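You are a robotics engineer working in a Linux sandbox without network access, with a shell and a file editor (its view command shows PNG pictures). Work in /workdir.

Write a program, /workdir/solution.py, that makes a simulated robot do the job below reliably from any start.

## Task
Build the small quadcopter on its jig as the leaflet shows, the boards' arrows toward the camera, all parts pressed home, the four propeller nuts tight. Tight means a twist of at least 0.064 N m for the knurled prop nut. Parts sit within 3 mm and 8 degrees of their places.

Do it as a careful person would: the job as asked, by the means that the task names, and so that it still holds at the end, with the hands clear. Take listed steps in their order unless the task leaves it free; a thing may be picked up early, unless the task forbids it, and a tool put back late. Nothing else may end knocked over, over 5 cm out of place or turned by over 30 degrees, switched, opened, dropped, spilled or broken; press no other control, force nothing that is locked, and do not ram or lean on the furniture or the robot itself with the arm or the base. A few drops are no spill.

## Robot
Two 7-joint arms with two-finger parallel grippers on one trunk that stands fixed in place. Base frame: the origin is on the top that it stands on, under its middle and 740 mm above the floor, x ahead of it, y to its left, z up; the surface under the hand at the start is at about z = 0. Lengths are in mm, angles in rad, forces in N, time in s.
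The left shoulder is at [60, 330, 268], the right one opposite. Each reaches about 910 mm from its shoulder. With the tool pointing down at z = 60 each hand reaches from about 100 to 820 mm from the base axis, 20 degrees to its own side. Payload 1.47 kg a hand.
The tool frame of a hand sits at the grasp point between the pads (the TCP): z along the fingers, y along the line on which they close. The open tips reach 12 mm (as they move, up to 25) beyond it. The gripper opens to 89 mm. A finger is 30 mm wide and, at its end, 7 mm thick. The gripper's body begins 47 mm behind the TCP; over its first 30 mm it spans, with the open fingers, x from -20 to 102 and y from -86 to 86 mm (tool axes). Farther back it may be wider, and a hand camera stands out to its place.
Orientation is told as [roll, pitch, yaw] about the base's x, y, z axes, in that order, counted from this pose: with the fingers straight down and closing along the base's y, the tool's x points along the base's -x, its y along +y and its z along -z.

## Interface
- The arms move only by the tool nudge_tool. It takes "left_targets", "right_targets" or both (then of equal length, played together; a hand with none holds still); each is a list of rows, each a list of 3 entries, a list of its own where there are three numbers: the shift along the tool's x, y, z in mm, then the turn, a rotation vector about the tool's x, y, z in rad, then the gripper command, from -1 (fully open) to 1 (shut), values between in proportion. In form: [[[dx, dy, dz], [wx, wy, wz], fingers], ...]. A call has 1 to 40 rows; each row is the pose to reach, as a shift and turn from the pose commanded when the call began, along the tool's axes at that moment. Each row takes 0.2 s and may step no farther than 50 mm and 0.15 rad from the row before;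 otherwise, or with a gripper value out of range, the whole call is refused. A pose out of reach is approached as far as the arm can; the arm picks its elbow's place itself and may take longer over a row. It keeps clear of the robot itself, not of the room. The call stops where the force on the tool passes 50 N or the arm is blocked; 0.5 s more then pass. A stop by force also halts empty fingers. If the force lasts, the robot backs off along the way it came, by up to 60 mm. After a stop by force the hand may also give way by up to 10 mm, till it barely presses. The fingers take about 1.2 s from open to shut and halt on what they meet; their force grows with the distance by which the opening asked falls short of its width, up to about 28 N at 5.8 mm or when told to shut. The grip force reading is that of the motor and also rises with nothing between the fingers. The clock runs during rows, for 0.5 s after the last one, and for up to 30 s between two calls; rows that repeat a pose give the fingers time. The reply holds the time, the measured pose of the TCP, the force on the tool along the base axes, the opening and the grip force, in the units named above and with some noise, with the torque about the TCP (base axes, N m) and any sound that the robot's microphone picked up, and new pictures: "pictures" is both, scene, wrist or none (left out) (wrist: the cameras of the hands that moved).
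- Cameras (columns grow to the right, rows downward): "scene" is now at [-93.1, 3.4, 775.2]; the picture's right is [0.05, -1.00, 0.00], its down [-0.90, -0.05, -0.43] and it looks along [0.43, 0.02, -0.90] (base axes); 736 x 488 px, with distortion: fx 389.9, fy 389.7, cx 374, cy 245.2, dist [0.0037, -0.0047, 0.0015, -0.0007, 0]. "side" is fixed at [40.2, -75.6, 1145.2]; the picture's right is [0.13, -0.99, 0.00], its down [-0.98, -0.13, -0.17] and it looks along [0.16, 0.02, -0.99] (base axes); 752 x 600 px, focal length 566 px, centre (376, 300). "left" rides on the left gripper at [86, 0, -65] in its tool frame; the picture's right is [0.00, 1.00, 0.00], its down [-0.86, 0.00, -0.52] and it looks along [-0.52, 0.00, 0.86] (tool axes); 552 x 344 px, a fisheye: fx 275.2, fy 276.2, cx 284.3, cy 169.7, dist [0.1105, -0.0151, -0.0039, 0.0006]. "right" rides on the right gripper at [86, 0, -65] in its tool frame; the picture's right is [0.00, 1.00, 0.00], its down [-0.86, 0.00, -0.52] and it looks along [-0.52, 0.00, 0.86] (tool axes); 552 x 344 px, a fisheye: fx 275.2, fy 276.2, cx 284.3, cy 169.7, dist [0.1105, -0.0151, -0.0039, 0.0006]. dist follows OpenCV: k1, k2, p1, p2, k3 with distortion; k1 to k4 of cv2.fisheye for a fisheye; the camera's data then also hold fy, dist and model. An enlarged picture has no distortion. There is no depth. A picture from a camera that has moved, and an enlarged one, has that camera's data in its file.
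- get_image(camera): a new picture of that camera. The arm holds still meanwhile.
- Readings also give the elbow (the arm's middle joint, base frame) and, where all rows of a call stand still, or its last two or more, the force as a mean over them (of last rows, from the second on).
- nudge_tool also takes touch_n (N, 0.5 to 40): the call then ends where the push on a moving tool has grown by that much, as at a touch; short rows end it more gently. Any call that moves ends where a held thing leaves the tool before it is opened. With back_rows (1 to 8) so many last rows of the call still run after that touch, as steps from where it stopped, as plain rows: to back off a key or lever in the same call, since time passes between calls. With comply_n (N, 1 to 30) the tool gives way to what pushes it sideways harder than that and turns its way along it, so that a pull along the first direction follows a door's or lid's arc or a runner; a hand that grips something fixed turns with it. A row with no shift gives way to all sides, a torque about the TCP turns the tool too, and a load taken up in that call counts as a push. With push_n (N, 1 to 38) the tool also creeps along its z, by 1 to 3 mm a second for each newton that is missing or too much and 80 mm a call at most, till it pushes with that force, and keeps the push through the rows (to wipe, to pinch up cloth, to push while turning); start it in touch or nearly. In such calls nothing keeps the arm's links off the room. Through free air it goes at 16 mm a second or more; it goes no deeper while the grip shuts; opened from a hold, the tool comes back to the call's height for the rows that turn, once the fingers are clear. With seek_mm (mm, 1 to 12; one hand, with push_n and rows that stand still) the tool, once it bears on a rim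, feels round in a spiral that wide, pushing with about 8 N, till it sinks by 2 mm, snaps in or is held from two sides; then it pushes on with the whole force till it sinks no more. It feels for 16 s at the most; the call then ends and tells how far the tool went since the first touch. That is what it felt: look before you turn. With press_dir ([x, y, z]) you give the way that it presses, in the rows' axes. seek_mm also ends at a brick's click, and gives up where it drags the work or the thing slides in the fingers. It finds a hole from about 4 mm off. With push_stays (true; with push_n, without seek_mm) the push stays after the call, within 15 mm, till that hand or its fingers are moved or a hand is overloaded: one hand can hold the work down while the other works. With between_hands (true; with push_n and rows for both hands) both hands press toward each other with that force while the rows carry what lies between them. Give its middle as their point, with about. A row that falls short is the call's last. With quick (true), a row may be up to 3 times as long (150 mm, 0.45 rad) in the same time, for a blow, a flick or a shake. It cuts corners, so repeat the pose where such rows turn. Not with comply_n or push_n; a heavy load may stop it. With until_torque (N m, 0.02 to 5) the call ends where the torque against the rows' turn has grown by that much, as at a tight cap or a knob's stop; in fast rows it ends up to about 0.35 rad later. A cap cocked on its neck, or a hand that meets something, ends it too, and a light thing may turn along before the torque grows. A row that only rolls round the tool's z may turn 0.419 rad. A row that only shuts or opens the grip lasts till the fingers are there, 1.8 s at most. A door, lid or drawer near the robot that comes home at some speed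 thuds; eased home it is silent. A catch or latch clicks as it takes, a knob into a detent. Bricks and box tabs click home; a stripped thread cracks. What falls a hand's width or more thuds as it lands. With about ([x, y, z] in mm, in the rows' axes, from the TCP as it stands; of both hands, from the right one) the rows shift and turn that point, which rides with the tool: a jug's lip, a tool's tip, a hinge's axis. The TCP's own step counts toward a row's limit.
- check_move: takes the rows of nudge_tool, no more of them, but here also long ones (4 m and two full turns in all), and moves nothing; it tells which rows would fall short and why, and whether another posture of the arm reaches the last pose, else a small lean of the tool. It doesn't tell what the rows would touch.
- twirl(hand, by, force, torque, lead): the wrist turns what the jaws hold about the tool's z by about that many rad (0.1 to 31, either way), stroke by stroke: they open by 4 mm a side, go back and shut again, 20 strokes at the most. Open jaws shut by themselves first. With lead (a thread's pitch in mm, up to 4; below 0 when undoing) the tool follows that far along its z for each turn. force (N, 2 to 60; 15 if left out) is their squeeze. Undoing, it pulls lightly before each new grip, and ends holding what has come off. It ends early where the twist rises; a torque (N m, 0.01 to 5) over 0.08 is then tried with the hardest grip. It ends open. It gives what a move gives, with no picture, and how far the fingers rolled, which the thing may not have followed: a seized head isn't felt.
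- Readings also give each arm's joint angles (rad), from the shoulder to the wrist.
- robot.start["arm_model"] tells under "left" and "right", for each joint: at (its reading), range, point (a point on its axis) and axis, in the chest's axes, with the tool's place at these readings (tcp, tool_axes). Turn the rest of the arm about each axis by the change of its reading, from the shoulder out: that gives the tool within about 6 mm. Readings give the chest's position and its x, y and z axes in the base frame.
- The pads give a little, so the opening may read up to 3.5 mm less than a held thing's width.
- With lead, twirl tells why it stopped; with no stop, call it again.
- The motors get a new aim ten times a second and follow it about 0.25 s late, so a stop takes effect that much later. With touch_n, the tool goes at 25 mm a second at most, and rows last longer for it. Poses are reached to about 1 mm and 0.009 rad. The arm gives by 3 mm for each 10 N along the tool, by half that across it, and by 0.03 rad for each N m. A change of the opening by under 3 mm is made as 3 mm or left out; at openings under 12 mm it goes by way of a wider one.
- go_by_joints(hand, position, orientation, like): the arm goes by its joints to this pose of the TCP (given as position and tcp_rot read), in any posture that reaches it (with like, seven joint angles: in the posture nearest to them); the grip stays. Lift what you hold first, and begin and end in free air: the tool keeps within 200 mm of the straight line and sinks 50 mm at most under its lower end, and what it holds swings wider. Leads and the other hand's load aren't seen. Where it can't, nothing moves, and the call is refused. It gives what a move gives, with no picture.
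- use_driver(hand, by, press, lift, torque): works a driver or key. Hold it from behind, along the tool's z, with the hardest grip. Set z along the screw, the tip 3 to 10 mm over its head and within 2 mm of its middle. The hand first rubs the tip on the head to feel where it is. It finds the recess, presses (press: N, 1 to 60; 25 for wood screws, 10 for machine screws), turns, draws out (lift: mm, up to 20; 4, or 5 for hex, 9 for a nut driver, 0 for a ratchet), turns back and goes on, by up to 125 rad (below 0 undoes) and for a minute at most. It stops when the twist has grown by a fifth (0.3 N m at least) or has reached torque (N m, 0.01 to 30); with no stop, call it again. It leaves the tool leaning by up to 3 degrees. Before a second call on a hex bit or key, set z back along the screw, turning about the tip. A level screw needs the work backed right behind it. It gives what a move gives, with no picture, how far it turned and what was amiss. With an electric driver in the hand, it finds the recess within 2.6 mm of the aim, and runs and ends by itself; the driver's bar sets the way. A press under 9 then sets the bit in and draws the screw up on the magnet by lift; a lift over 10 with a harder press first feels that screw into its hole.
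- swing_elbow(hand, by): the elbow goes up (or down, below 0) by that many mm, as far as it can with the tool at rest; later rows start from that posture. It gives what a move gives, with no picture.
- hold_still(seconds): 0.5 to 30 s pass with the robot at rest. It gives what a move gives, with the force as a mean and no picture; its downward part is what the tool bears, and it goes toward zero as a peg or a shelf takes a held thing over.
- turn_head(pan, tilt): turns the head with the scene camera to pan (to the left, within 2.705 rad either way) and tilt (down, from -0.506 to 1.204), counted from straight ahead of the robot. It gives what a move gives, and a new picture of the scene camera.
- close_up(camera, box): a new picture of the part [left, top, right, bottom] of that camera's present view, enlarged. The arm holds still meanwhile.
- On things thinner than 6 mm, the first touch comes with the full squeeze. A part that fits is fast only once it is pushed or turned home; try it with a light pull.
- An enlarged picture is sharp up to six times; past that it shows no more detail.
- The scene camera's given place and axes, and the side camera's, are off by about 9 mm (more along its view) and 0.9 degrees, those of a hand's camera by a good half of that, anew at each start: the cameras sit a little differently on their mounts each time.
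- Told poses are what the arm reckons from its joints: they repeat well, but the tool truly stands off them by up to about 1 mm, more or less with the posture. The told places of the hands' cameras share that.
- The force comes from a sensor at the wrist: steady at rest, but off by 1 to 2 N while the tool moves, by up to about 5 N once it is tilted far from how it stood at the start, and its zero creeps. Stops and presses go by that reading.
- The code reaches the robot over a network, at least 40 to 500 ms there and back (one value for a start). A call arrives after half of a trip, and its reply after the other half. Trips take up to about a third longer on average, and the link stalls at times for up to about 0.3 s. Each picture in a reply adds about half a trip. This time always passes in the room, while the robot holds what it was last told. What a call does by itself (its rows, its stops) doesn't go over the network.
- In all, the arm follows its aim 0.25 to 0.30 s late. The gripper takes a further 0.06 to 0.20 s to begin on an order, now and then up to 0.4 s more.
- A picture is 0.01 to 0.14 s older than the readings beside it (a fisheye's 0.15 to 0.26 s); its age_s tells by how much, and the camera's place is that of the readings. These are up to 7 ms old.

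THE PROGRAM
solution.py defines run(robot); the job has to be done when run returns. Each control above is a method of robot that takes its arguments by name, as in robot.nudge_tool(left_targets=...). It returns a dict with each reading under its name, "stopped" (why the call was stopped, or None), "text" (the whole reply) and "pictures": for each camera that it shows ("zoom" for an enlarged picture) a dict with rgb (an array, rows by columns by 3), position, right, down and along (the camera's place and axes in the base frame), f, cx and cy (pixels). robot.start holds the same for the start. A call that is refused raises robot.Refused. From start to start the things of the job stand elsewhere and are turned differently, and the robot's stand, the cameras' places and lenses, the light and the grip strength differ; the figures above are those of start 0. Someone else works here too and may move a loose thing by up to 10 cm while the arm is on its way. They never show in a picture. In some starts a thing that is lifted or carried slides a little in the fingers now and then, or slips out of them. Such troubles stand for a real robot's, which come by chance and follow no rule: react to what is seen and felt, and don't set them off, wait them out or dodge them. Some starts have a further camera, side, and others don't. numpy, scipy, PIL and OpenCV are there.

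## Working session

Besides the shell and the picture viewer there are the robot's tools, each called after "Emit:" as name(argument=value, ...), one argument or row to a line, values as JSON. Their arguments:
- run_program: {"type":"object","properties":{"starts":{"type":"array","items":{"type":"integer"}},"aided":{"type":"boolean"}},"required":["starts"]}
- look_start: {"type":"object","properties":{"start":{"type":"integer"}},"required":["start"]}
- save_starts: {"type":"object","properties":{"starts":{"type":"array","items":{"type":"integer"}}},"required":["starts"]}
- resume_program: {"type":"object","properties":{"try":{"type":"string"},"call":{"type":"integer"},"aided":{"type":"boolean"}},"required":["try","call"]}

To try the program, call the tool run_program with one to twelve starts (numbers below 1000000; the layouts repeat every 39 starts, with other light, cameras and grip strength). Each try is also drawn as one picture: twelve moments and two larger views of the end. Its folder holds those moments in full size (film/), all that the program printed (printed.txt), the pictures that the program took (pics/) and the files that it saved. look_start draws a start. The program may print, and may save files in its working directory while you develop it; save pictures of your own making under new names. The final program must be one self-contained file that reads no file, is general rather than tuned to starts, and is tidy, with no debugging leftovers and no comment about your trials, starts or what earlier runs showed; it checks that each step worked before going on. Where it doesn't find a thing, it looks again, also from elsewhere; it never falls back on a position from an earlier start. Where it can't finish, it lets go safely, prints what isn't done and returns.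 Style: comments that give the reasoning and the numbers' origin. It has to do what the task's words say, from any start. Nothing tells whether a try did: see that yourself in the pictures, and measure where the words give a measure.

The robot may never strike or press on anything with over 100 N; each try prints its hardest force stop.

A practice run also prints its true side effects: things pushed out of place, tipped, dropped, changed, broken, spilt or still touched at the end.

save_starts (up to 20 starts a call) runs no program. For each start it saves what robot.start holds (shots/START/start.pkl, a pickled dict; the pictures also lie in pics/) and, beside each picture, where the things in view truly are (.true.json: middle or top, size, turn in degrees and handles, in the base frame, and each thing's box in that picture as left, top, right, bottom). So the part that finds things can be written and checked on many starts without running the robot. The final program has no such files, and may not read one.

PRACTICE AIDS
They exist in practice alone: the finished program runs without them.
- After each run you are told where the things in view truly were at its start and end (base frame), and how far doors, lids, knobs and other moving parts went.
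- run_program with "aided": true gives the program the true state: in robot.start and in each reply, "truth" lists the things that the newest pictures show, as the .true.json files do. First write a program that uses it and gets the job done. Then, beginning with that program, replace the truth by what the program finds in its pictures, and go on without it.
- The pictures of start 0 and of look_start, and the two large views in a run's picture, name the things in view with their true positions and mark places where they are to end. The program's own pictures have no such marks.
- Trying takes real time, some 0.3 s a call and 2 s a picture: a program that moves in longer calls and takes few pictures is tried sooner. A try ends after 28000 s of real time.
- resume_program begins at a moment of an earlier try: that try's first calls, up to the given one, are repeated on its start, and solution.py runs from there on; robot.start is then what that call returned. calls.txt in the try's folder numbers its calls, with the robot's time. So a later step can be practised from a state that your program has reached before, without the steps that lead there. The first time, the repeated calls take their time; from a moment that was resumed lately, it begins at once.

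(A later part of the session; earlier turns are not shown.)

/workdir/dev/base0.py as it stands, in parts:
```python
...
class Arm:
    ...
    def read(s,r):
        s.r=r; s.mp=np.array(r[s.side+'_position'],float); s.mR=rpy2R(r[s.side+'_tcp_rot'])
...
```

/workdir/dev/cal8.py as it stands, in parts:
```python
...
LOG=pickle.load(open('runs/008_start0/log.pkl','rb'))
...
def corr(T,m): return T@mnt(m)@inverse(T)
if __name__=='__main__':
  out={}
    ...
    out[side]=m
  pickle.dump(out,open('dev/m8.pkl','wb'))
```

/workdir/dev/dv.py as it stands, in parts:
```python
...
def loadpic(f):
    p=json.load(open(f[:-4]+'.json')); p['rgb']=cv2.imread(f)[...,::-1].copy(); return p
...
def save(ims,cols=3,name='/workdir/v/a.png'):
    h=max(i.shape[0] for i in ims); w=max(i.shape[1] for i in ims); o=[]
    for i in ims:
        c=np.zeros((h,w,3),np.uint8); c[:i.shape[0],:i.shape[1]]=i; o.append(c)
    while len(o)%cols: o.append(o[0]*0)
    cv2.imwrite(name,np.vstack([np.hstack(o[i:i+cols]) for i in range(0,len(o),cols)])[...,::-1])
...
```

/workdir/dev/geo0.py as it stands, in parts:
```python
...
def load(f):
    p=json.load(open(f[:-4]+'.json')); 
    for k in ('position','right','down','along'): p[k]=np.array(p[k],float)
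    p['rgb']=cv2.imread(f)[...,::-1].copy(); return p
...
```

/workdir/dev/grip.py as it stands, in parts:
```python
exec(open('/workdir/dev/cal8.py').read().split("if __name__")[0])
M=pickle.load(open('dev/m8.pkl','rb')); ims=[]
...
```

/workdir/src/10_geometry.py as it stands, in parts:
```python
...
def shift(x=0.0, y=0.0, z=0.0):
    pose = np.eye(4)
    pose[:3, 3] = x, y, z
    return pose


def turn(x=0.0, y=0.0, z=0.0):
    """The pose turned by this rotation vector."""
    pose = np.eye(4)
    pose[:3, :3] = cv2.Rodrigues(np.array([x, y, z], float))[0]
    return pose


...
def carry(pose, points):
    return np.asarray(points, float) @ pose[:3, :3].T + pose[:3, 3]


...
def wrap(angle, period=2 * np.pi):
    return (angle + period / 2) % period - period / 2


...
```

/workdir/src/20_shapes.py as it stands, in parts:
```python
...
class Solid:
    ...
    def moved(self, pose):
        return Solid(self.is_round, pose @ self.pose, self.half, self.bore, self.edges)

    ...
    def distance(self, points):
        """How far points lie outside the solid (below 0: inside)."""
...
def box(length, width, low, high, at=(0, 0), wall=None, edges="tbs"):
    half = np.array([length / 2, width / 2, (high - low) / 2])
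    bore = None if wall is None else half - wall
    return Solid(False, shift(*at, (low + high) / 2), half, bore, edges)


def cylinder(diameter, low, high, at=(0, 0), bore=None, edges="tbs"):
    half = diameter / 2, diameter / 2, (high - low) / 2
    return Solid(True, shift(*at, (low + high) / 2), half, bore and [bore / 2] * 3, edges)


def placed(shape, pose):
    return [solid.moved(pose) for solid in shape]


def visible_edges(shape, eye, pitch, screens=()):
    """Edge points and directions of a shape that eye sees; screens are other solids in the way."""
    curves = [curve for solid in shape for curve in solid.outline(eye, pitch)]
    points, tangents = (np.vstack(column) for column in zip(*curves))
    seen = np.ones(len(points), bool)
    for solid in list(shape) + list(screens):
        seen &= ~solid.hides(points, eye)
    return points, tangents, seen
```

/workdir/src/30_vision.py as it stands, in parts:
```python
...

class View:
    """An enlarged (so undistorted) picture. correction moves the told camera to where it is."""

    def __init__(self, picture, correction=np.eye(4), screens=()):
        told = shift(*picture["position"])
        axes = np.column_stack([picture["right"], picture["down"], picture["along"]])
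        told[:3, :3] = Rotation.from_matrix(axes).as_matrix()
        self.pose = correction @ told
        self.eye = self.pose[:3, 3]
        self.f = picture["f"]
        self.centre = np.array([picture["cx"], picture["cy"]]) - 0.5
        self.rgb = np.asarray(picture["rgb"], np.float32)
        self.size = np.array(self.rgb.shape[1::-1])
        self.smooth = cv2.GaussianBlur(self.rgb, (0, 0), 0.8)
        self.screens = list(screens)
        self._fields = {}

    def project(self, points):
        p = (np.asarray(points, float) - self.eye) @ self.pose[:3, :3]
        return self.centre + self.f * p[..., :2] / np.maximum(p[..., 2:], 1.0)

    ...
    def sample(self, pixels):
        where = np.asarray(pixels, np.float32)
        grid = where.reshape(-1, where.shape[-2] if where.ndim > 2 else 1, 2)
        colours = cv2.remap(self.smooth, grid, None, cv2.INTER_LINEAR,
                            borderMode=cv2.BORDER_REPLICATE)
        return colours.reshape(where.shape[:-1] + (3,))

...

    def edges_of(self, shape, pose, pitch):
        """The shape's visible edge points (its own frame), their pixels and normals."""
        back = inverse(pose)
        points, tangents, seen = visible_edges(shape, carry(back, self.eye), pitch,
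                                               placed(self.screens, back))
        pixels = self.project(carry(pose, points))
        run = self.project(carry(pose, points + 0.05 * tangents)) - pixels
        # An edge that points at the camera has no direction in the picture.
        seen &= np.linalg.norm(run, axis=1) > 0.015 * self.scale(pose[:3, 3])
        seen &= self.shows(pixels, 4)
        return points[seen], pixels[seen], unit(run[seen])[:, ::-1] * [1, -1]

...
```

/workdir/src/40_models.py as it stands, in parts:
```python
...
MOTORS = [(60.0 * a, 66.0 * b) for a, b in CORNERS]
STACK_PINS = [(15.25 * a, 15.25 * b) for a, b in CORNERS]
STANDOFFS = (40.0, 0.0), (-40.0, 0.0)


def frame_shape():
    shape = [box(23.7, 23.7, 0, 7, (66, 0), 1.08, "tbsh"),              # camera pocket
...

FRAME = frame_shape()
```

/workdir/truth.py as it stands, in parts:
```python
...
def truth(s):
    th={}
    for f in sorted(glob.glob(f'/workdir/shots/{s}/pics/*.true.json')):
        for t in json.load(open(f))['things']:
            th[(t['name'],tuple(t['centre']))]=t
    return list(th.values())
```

View /workdir/v/a.png

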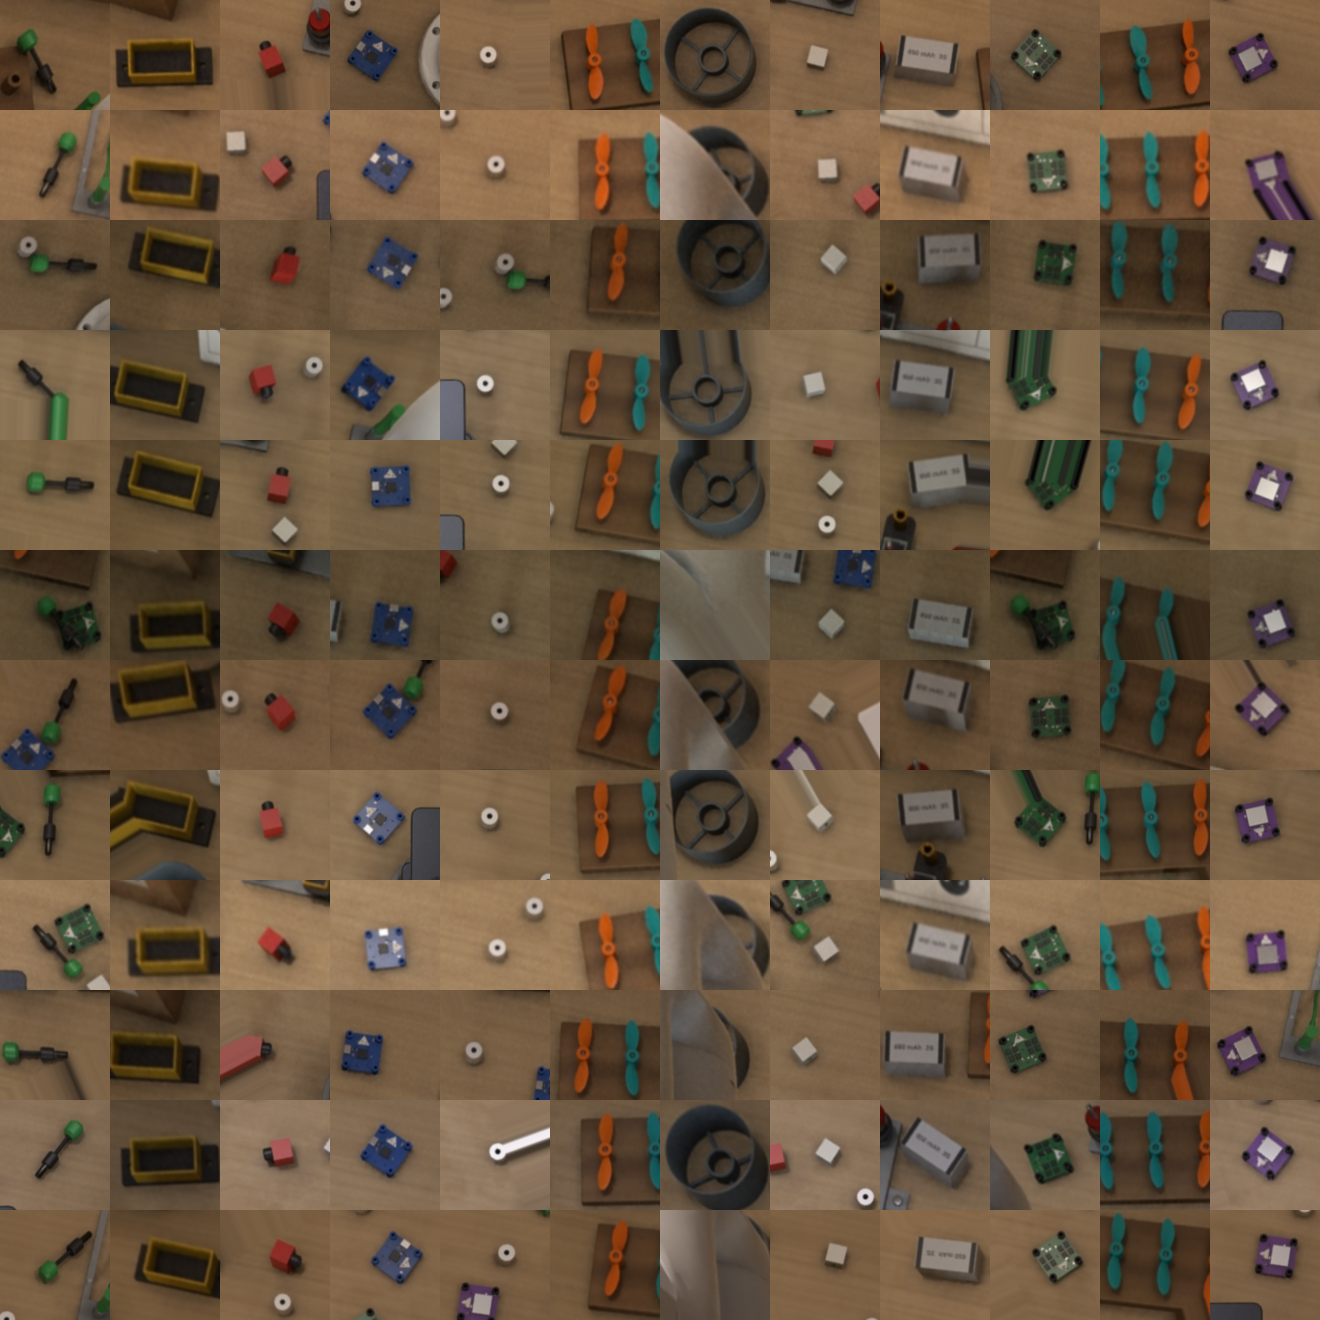

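View /workdir/v/b.png

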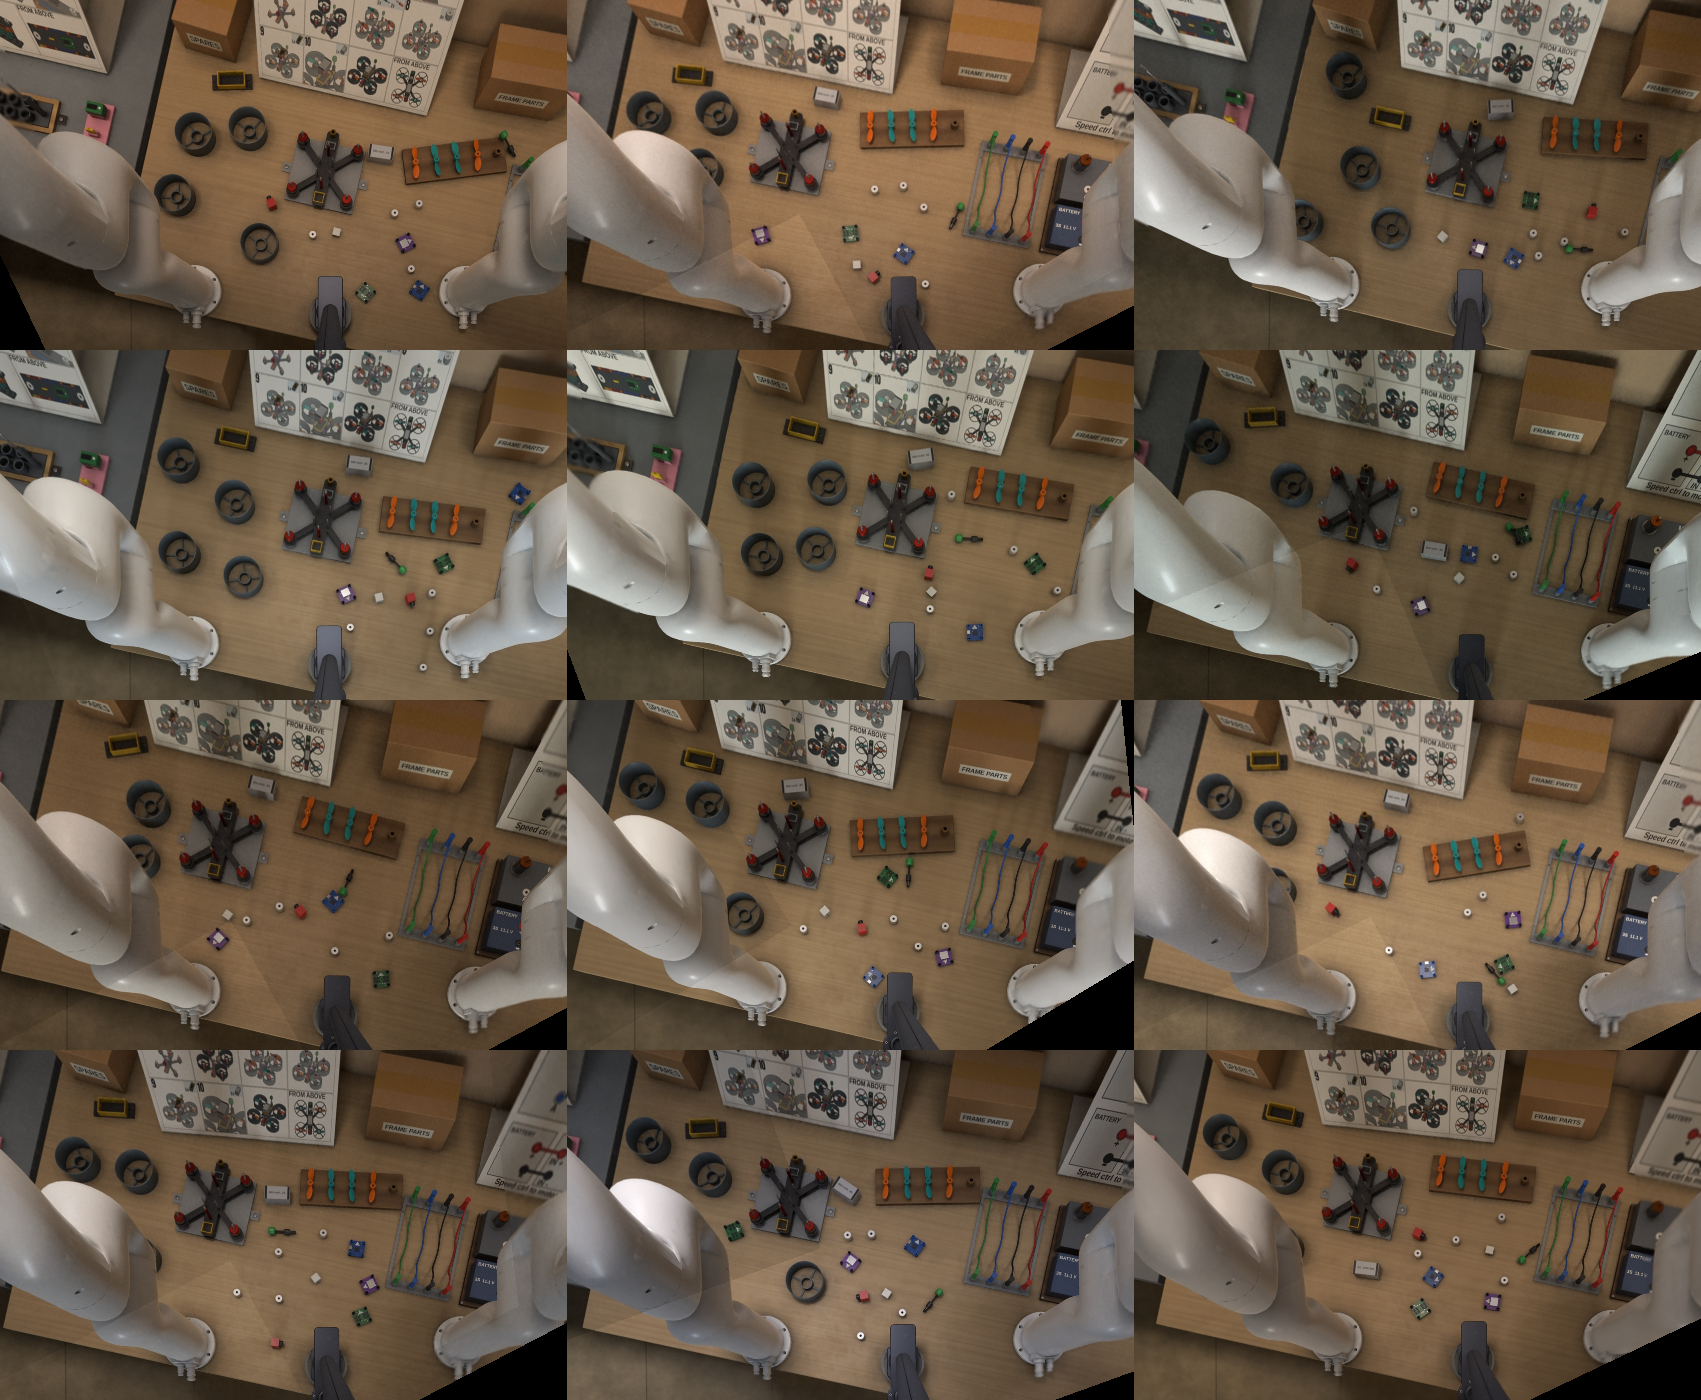

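```bash
cd /workdir; cat > dev/jig.py <<'EOF'
exec(open('/workdir/dev/cal8.py').read().split("if __name__")[0])
M=pickle.load(open('dev/m8.pkl','rb')); ims=[]
def rect(v,T,z,rng,k=2.4,st=20):
    n=int(2*rng*k); g=(np.arange(n)-n/2)/k; u,w=np.meshgrid(g,g)
    im=np.clip((v.sample(v.project(carry(T,np.stack([u,-w,0*u+z],-1))))/255)**.7*255,0,255).astype(np.uint8)
    for a in range(-rng//st*st+st,rng,st):
        x=int(a*k+n/2); im[::4,x]=(0,255,255); im[x,::4]=(0,255,255); cv2.putText(im,str(a),(x,n-3),0,.33,(255,255,0)); cv2.putText(im,str(-a),(0,x),0,.33,(255,255,0))
    return im
F=shift(344.62,14.55,21.35)@turn(z=np.radians(167.31))
if __name__=='__main__':
    L=[l for l in LOG if l[0]=='frame' and l[1]=='right']
    for i in (4,0,3): ims.append(rect(View(L[i][3],corr(L[i][2],M['right'])),F,-21.35+6,125))
    v=View(loadpic(sorted(glob.glob('runs/007_start0/pics/*zoom.png'))[2]))
    ims.append(rect(v,shift(377.5+3,-278.5,0)@turn(z=np.radians(7)),8,170,k=1.76))
    v=View(loadpic(sorted(glob.glob('runs/007_start0/pics/*zoom.png'))[0]))
    ims.append(rect(v,F,-21.35,125))
    L=[l for l in LOG if l[0]=='prop']; ims.append(rect(View(L[0][3],corr(L[0][2],M['right'])),shift(380.69,-302.36,0)@turn(z=np.radians(7)),19.5,45,k=6.6,st=10))
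    save(ims,3)
EOF
python3 dev/jig.py
```

```text
(no output)
```

View /workdir/v/a.png

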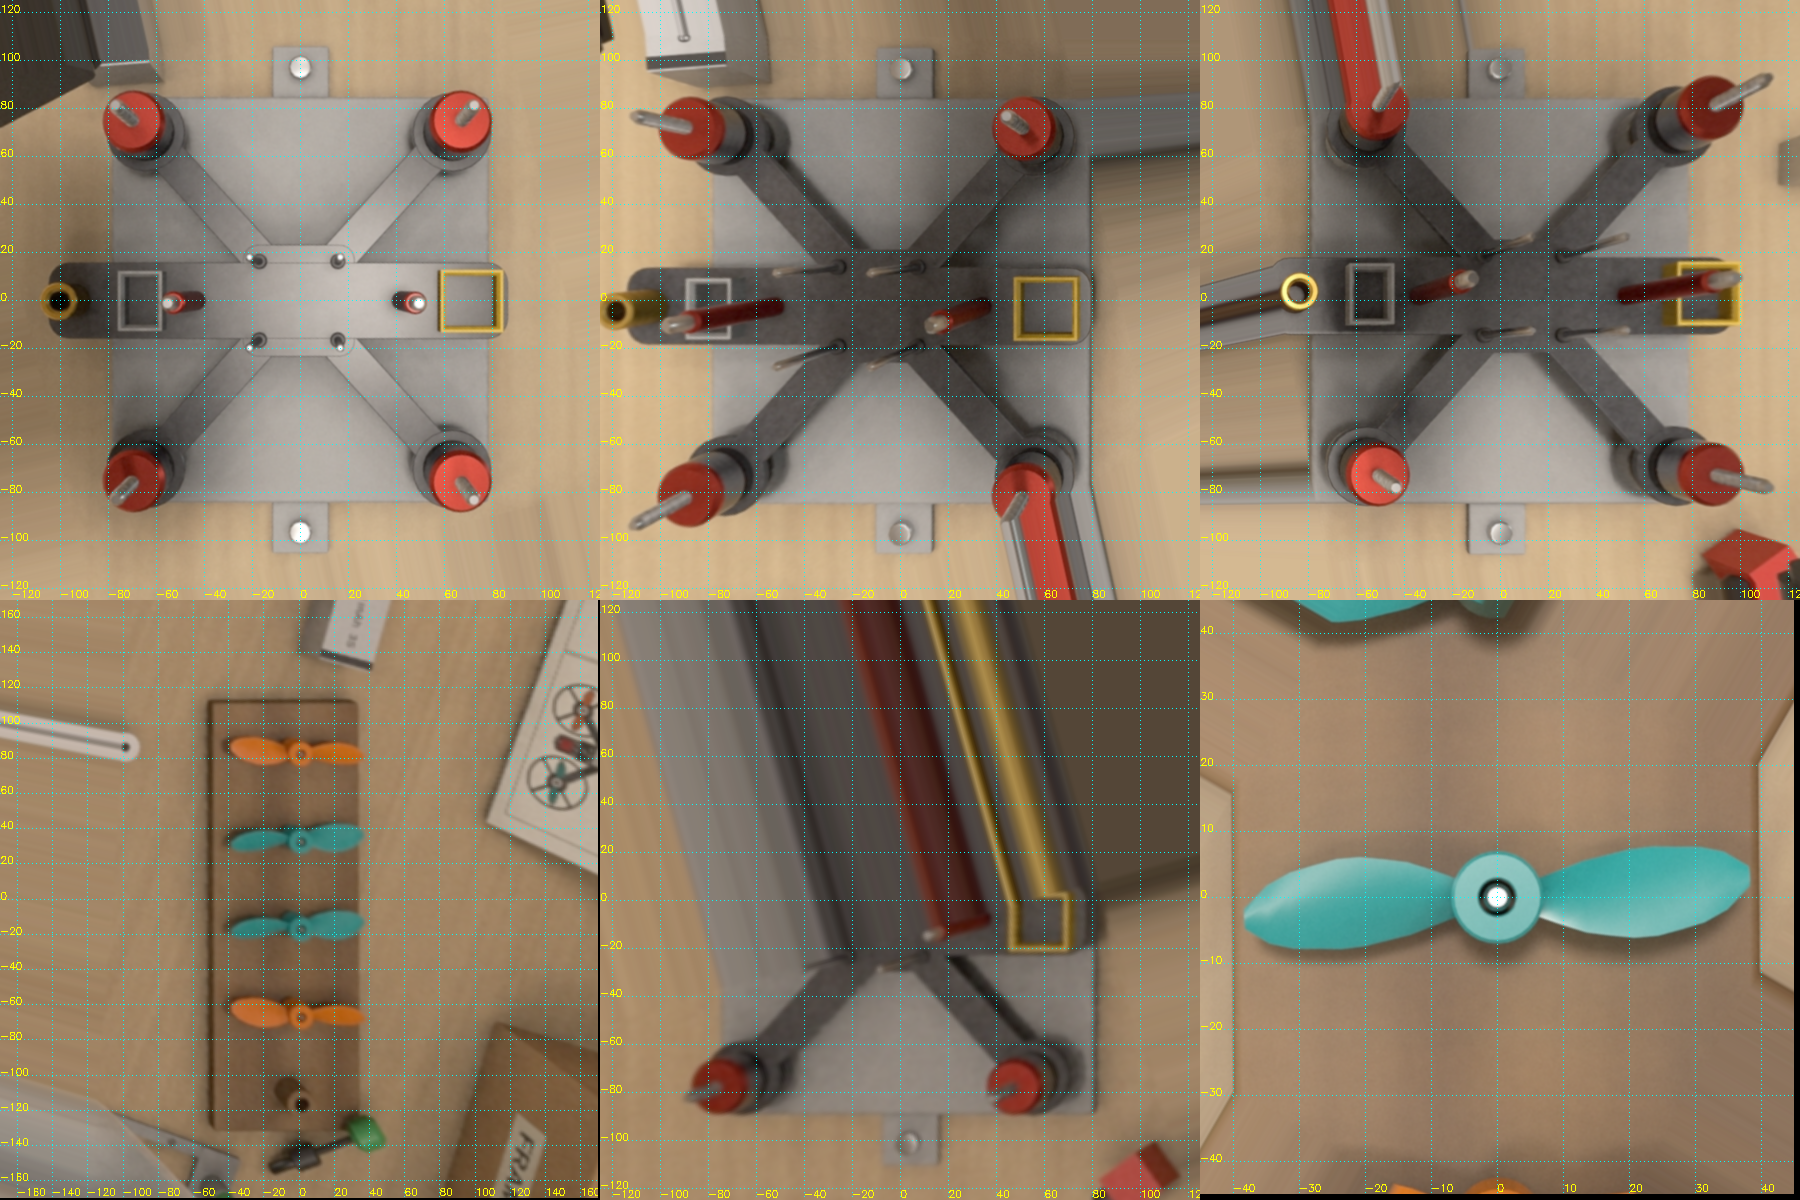

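```bash
cd /workdir; python3 - <<'EOF'
s=open('src/40_models.py').read()
s=s[:s.index('FRAME = frame_shape()')]
s+='''def jig_shape():
    """The frame's plates and the jig under them. They only serve as obstacles."""
    shape = [box(156, 168, -FRAME_HEIGHT, -13), box(24, 212, -FRAME_HEIGHT, -13),
             box(180, 29, -4, 0, (-9, 0)), box(42, 42, -4, 0)]
    shape += [box(178, 15, -4, 0).moved(turn(z=np.arctan2(y, x))) for x, y in MOTORS[:2]]
    return shape + [cylinder(31, -13, 0, at) for at in MOTORS]


def board_shape():
    shape = [box(38, 38, 3.9, 5.4, edges="t")]
    return shape + [cylinder(7.5, 0, 9, at, 3.7, "th") for at in STACK_PINS]


def guard_shape():
    """The wall flares toward its upper rim."""
    shape = [cylinder(86, 0, 26, bore=82.3, edges="b"), cylinder(88.3, 26, 30, bore=86, edges="th"),
             cylinder(82.5, 0, 0.1, bore=82.3, edges="h"), cylinder(28.6, 0, 12, bore=24.1, edges="tbh")]
    spoke = box(27, 3.75, 0, 3, (27.7, 0), edges="t")
    return shape + [spoke.moved(turn(z=i * np.pi / 2)) for i in range(4)]


def ring_of(radius, z, count=12):
    angle = (np.arange(count) + 0.5) * 2 * np.pi / count
    return np.c_[radius * np.cos(angle), radius * np.sin(angle), np.full(count, z)]


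def grid_of(xs, ys, zs):
    return np.array(list(itertools.product(xs, ys, zs)), float)


class Kind:
    """A kind of part.

    tint: its colour, which shows at the points spots when it lies as supplied (pose rest).
    period: the turn about the vertical after which it then looks the same; 0 if it is round.
    width, tips: the fingers close on that width along its y, their tips at that height.
    ways: into how many equal turns about its z that grip may be repeated.
    """

    def __init__(self, name, count, shape, tint, spots, period, width, tips, ways, rest=np.eye(4)):
        self.name, self.count, self.shape, self.tint, self.spots = name, count, shape, tint, spots
        self.period, self.width, self.tips, self.ways, self.rest = period, width, tips, ways, rest
        self.cloud = cloud_of(shape)
        self.middle = (self.cloud.min(0) + self.cloud.max(0)) / 2
        self.radius = np.linalg.norm(carry(rest, self.cloud)[:, :2] - carry(rest, self.middle)[:2],
                                     axis=1).max()


def board(name, tint):
    """The colour shows best along the edges, between the grommets."""
    spots = np.vstack([grid_of((-17.5, 17.5), (-9, -5, 5, 9), [5.4]),
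                       grid_of((-9, -5, 5, 9), (-17.5, 17.5), [5.4])])
    return Kind(name, 1, board_shape(), tint, spots, np.pi / 2, 38, 1.2, 4)


def propeller(tint):
    """The twisted blades have no fixed outline, so only the hub's edges are looked for."""
    shape = [cylinder(13.7, 0, 8.5, bore=5.6, edges="bs"), cylinder(12.7, 8.5, 9, bore=5.6, edges="th"),
             box(31, 12, 1, 8, (22.5, 0), edges=""), box(31, 12, 1, 8, (-22.5, 0), edges="")]
    spots = np.vstack([grid_of((-33, -27, -21, -15, 15, 21, 27, 33), [0], [4.5]), ring_of(4.7, 9, 4)])
    return Kind(tint + " propeller", 2, shape, tint, spots, np.pi, 13.7, 1.0, 2, shift(z=PEG_HEIGHT))


FRAME, JIG = frame_shape(), jig_shape()
ON_ITS_SIDE = turn(y=np.pi / 2)

SPEED_BOARD = board("speed control board", "green")
FLIGHT_BOARD = board("flight control board", "blue")
VIDEO_BOARD = board("video board", "purple")
BOARDS = SPEED_BOARD, FLIGHT_BOARD, VIDEO_BOARD
ORANGE_PROPELLER, TEAL_PROPELLER = propeller("orange"), propeller("teal")
PROPELLERS = ORANGE_PROPELLER, TEAL_PROPELLER
CAMERA = Kind("camera", 1,
              [box(19, 19, 0, 20.6)] + placed([cylinder(12, 9.5, 17.5), cylinder(10, 17, 18.5, edges="t")],
                                              shift(z=13.5) @ ON_ITS_SIDE),
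              "red", grid_of((-6, 0, 6), (-6, 0, 6), [20.6]), 2 * np.pi, 19, 9.0, 2)
RECEIVER = Kind("receiver", 1, [box(12, 18, 0, 18)], "pale", grid_of([-6], (-6, 0, 6), (3, 9, 15)),
                np.pi / 2, 18, 8.5, 2, shift(-9, 0, 6) @ ON_ITS_SIDE)
ANTENNA = Kind("antenna", 1,
               [cylinder(6.5, 0.5, 14.6, edges="bs"), cylinder(12, 15.2, 26.8), cylinder(4, 26.8, 51, edges="s"),
                cylinder(16.6, 53.1, 63.3), cylinder(10.6, 50.5, 66, edges="t")],
               "green", grid_of([-7], (-4, 0, 4), (55, 58, 61)), 2 * np.pi, 16.6, 50.0, 24,
               shift(-33, 0, 4.7) @ turn(y=np.radians(86)))
GUARD = Kind("guard", 4, guard_shape(), "dark", np.vstack([ring_of(43.5, 30), ring_of(13.2, 12, 8)]),
             np.pi / 2, 28.6, 4.0, 24)
NUT = Kind("nut", 4, [cylinder(16.3, 0, 14, bore=5.6, edges="tbsh")], "pale", ring_of(5.5, 14, 8),
           0, 16.3, 3.0, 24)
DECK = Kind("deck", 1,
            [box(98.2, 36, 0, 3.5), box(66, 36, 3.5, 14, wall=1.55, edges="tbsh")]
            + [cylinder(8, 0, 3.5, at, 5.9, "h") for at in STANDOFFS],
            "yellow", np.vstack([grid_of((-27, -9, 9, 27), (-17, 17), [13.5]), grid_of((-32, 32), (-8, 8), [13.5])]),
            np.pi, 36, 1.5, 2)
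BATTERY = Kind("battery", 1, [box(60, 30, 0, 23), box(50, 29.9, 0, 23, edges="t")], "pale",
               grid_of((-20, -10, 0, 10, 20), (-10, 10), [23]), np.pi, 30, 12.0, 2)
KINDS = (*BOARDS, *PROPELLERS, CAMERA, RECEIVER, ANTENNA, GUARD, NUT, DECK, BATTERY)


'''
s=s.replace('STANDOFFS = (40.0, 0.0), (-40.0, 0.0)\n','STANDOFFS = (40.0, 0.0), (-40.0, 0.0)\nFRAME_HEIGHT = 21.4                 # of the frame\'s top face above the table\nPEG_HEIGHT = 15.4                   # of the propellers on their rack\n')
open('src/40_models.py','w').write(s)

s=open('src/20_shapes.py').read()
s=s.replace('''def visible_edges(''','''def cloud_of(shape, pitch=2.0):
    """Points all over a shape's surface, about pitch apart."""
    points = []
    for solid in shape:
        spans = [np.linspace(-half, half, int(2 * half / pitch) + 2) for half in solid.half]
        inside = np.stack(np.meshgrid(*spans), -1).reshape(-1, 3)
        if solid.is_round:
            radius = np.hypot(inside[:, :1], inside[:, 1:2]) + 1e-9
            inside[:, :2] *= np.clip(radius, 0 if solid.bore is None else solid.bore[0],
                                     solid.half[0]) / radius
        elif solid.bore is not None:
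            inside = inside[(np.abs(inside[:, :2]) >= solid.bore[:2]).any(1)]
        inside = carry(solid.pose, inside)
        inside = inside[solid.distance(inside) > -0.1]
        points.append(inside[np.unique(np.rint(inside * 1.5 / pitch), axis=0, return_index=True)[1]])
    return np.vstack(points)


def visible_edges(''')
s=s.replace('''    for solid in list(shape) + list(screens):
        seen''','''    for solid in list(shape) + list(screens):
        seen''')
open('src/20_shapes.py','w').write(s)

s=open('src/30_vision.py').read()
s=s.replace('''        self._fields = {}
''','''        self._fields, self._tints = {}, None
''')
s=s.replace('''    def edges_of(self''','''    def tint(self, name):
        """The mask of a colour. The table's wood serves as the reference for light and cast."""
        if self._tints is None:
            soft = cv2.GaussianBlur(self.rgb, (0, 0), 1.0) + 4
            ratios = np.log(soft[..., ::2] / soft[..., 1:2])
            counts, reds, blues = np.histogram2d(*ratios[::3, ::3].reshape(-1, 2).T, bins=25,
                                                 range=((0.05, 0.45), (-0.55, -0.15)))
            i, j = np.unravel_index(ndimage.gaussian_filter(counts, 1.5).argmax(), counts.shape)
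            table = np.array([reds[i], blues[j]]) + 0.008
            wood = (np.linalg.norm(ratios - table, axis=2) < 0.13).astype(np.float32)
            small = cv2.resize(np.dstack([wood * soft[..., 1], wood]), None, fx=0.125, fy=0.125,
                               interpolation=cv2.INTER_AREA)
            small = cv2.GaussianBlur(small, (0, 0), 4) + 0.02 * small.mean((0, 1)) + 1e-6
            light = cv2.resize(small[..., 0] / small[..., 1], tuple(self.size))
            balance = np.exp(np.insert(WOOD_RATIOS - table, 1, 0)).astype(np.float32)
            hue, strength, value = cv2.split(cv2.cvtColor(soft * balance, cv2.COLOR_RGB2HSV))
            self._tints = {key: (np.abs(wrap(hue - middle, 360)) < span) & (strength > least)
                           for key, (middle, span, least) in HUES.items()}
            self._tints.update(pale=(strength < 0.22) & (value > 0.95 * light), wood=wood > 0,
                               dark=((strength < 0.22) | self._tints["blue"]) & (value < 1.05 * light))
        return self._tints[name]

    def edges_of(self''')
s=s.replace('''class View:''','''# The logarithms of red / green and blue / green of the table's wood under white light.
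WOOD_RATIOS = np.array([0.21, -0.31])
# Middle and half width of a hue in degrees, and its least saturation. Glare pales the boards.
HUES = {"red": (0, 14, 0.42), "orange": (22, 14, 0.68), "yellow": (48, 13, 0.62), "green": (120, 38, 0.14),
        "teal": (177, 19, 0.25), "blue": (218, 25, 0.17), "purple": (278, 32, 0.15)}


class View:''')
open('src/30_vision.py','w').write(s)
EOF
cat > dev/tints.py <<'EOF'
exec(open('/workdir/dev/dv.py').read())
sys.path.insert(0,'.'); from truth import truth
COL=dict(wood=(60,45,30),dark=(90,90,110),red=(255,0,0),orange=(255,128,0),yellow=(255,255,0),green=(0,255,0),teal=(0,220,220),blue=(0,60,255),purple=(200,0,255),pale=(255,255,255))
def paint(v):
    im=np.zeros(v.rgb.shape,np.float32)
    for k,c in COL.items(): im[v.tint(k)]=c
    return im
if __name__=='__main__':
  ims=[]
  for s in range(12):
    V=[View(loadpic(f)) for f in sorted(glob.glob(f'runs/007_start{s}/pics/*zoom.png'))]
    for v in V: v.smooth=paint(v)
    row=[]
    T=truth(s); seen=set()
    for t in sorted(T,key=lambda t:t['name']):
        if t['name'] in seen: continue
        seen.add(t['name']); c=np.array(t['centre'])
        v=min(V,key=lambda v:np.abs((v.project(c)-v.size/2)/v.size).max())
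        g=np.stack(np.meshgrid(np.arange(-55,55,1.),np.arange(-55,55,1.)),-1); P=c+np.stack([-g[...,1],-g[...,0],0*g[...,0]],-1)
        row.append(np.clip(v.sample(v.project(P)),0,255).astype(np.uint8))
    ims+=row
  save(ims,12)
  print([(k.name,len(k.cloud),round(k.radius,1)) for k in KINDS],len(cloud_of(FRAME)),len(cloud_of(JIG,4)))
EOF
python3 dev/tints.py
```

```text
[('speed control board', 1362, np.float64(26.9)), ('flight control board', 1362, np.float64(26.9)), ('video board', 1362, np.float64(26.9)), ('orange propeller', 1188, np.float64(38.5)), ('teal propeller', 1188, np.float64(38.5)), ('camera', 954, np.float64(16.9)), ('receiver', 482, np.float64(12.7)), ('antenna', 1150, np.float64(33.2)), ('guard', 9360, np.float64(44.1)), ('nut', 512, np.float64(8.1)), ('deck', 3088, np.float64(52.3)), ('battery', 3888, np.float64(33.5))] 8426 8394
```

View /workdir/v/a.png

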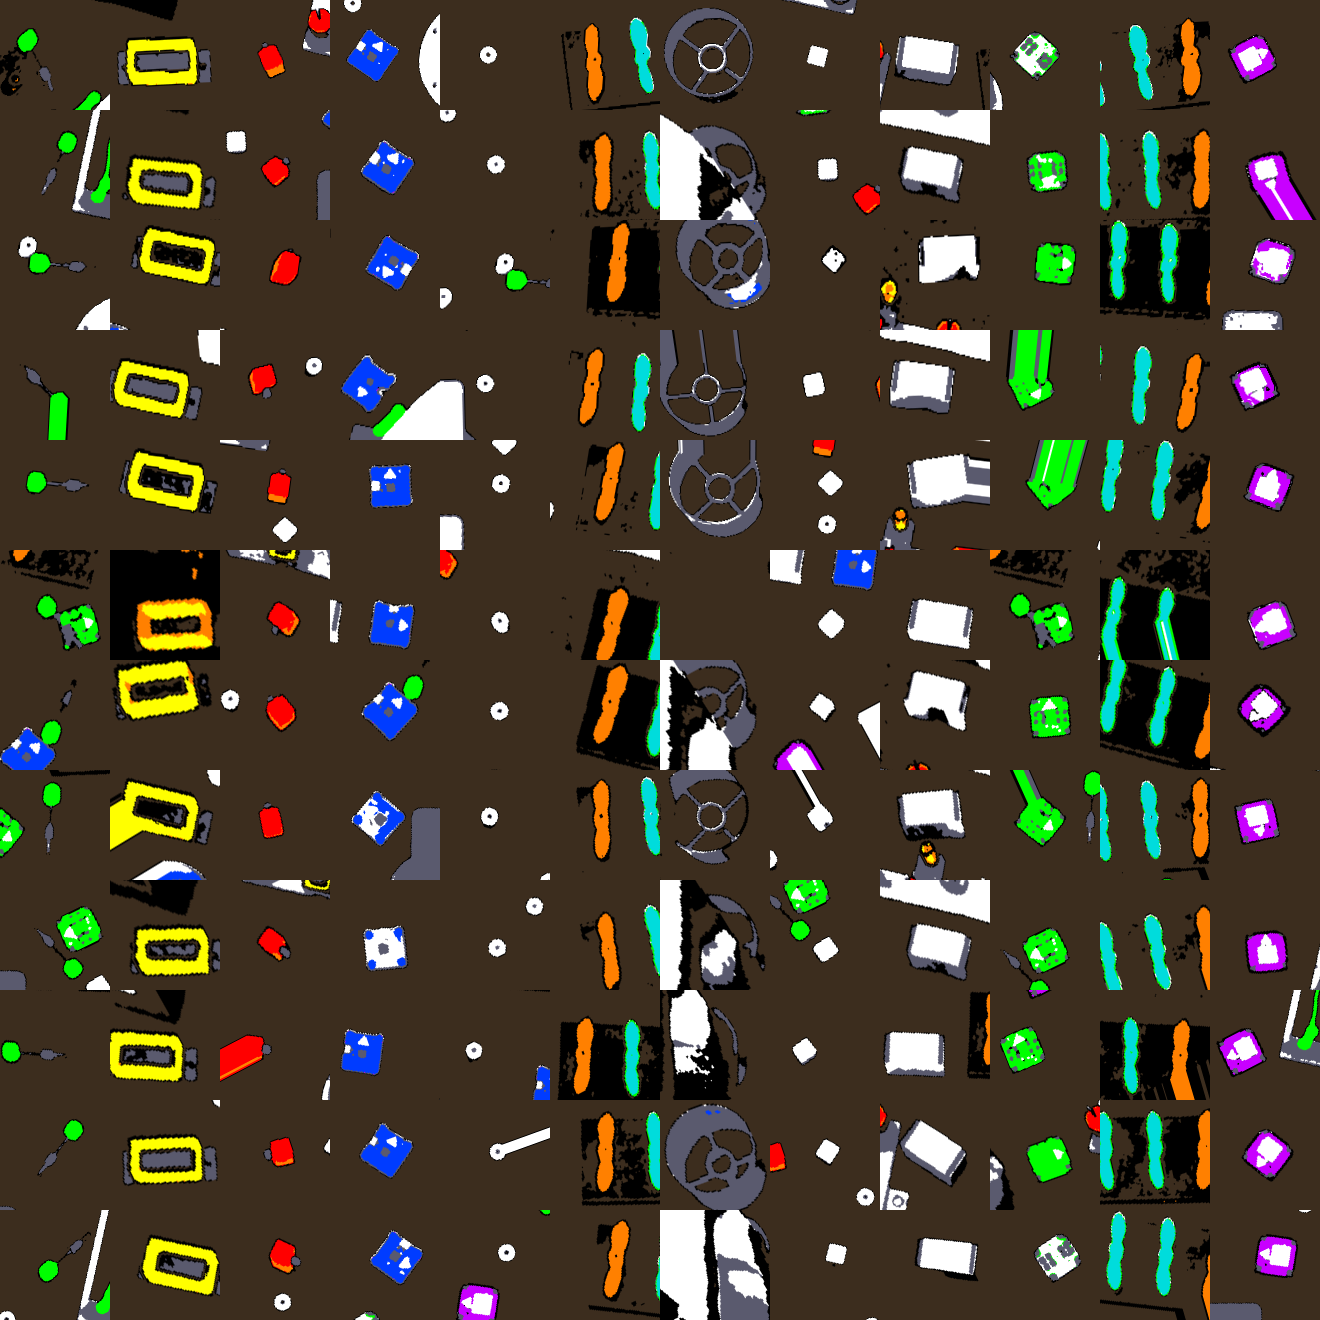

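```bash
cd /workdir; cat > dev/wood.py <<'EOF'
exec(open('/workdir/dev/dv.py').read())
def mode(rgb):
    soft=cv2.GaussianBlur(rgb.astype('f4'),(0,0),1.)+4; r=np.log(soft[...,::2]/soft[...,1:2]).reshape(-1,2)
    c,a,b=np.histogram2d(*r.T,bins=50,range=((-.1,.6),(-.75,-.05))); A,B=np.meshgrid(a[:-1]+.007,b[:-1]+.007,indexing='ij')
    c=ndimage.gaussian_filter(c,1.5)*np.exp(-((A-.22)**2+(B+.34)**2)/2/.13**2); i=c.argmax(); return np.array([A.flat[i],B.flat[i]])
R=[]
for s in range(39):
    R.append(np.concatenate([mode(loadpic(f'shots/{s}/pics/000_{c}.png')['rgb']) for c in ('scene','left','right')]))
R=np.array(R); print(R.min(0),R.max(0),R.mean(0),R.std(0),(R[:,2:4]-R[:,:2]).std(0))
for s in range(12): print(s,R[s],np.concatenate([mode(loadpic(f)['rgb']) for f in sorted(glob.glob(f'runs/007_start{s}/pics/*zoom.png'))]))
print(np.array([mode(loadpic(f)['rgb']) for f in sorted(glob.glob(f'runs/008_start0/pics/*zoom.png'))[:32]]).T)
EOF
python3 dev/wood.py
```

```text
[ 0.12 -0.37  0.12 -0.38  0.09 -0.39] [ 0.27 -0.23  0.26 -0.23  0.28 -0.23] [ 0.19 -0.3   0.2  -0.31  0.2  -0.31] [0.03 0.04 0.03 0.04 0.04 0.05] [0.04 0.03]
0 [ 0.27 -0.37  0.21 -0.31  0.23 -0.32] [ 0.27 -0.38  0.24 -0.34  0.27 -0.38  0.26 -0.35]
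1 [ 0.27 -0.34  0.21 -0.32  0.26 -0.37] [ 0.26 -0.35  0.23 -0.34  0.27 -0.32  0.26 -0.34]
2 [ 0.21 -0.34  0.23 -0.37  0.23 -0.37] [ 0.23 -0.37  0.14 -0.28  0.2  -0.27  0.21 -0.34]
3 [ 0.17 -0.28  0.2  -0.31  0.2  -0.3 ] [ 0.19 -0.31  0.13 -0.27  0.2  -0.32  0.17 -0.3 ]
4 [ 0.2  -0.34  0.19 -0.35  0.2  -0.35] [ 0.2  -0.37  0.19 -0.32  0.2  -0.35  0.2  -0.34]
5 [ 0.17 -0.35  0.23 -0.38  0.17 -0.34] [ 0.2  -0.38  0.17 -0.35  0.13 -0.27  0.19 -0.35]
6 [ 0.21 -0.32  0.26 -0.34  0.24 -0.37] [ 0.21 -0.34  0.19 -0.34  0.23 -0.31  0.24 -0.35]
7 [ 0.14 -0.28  0.2  -0.32  0.23 -0.35] [ 0.14 -0.3   0.14 -0.28  0.23 -0.35  0.21 -0.32]
8 [ 0.2  -0.3   0.16 -0.28  0.19 -0.3 ] [ 0.21 -0.31  0.17 -0.28  0.23 -0.28  0.21 -0.31]
9 [ 0.17 -0.28  0.2  -0.3   0.19 -0.27] [ 0.21 -0.31  0.17 -0.28  0.21 -0.25  0.21 -0.31]
10 [ 0.19 -0.24  0.17 -0.24  0.16 -0.24] [ 0.19 -0.25  0.13 -0.21  0.19 -0.21  0.19 -0.25]
11 [ 0.24 -0.34  0.24 -0.3   0.16 -0.25] [ 0.24 -0.35  0.19 -0.32  0.26 -0.35  0.24 -0.34]
[[ 0.21  0.21  0.23  0.21  0.2   0.21  0.24  0.21  0.23  0.23  0.21  0.23  0.23  0.23  0.23  0.27  0.27  0.21  0.24  0.2   0.21  0.2   0.2   0.19  0.2   0.2
   0.2   0.23  0.2   0.23  0.2   0.24]
 [-0.35 -0.34 -0.34 -0.32 -0.31 -0.34 -0.35 -0.3  -0.34 -0.34 -0.34 -0.34 -0.34 -0.32 -0.34 -0.31 -0.31 -0.35 -0.35 -0.34 -0.31 -0.32 -0.31 -0.3  -0.32 -0.32
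  -0.31 -0.32 -0.28 -0.34 -0.3  -0.31]]
```

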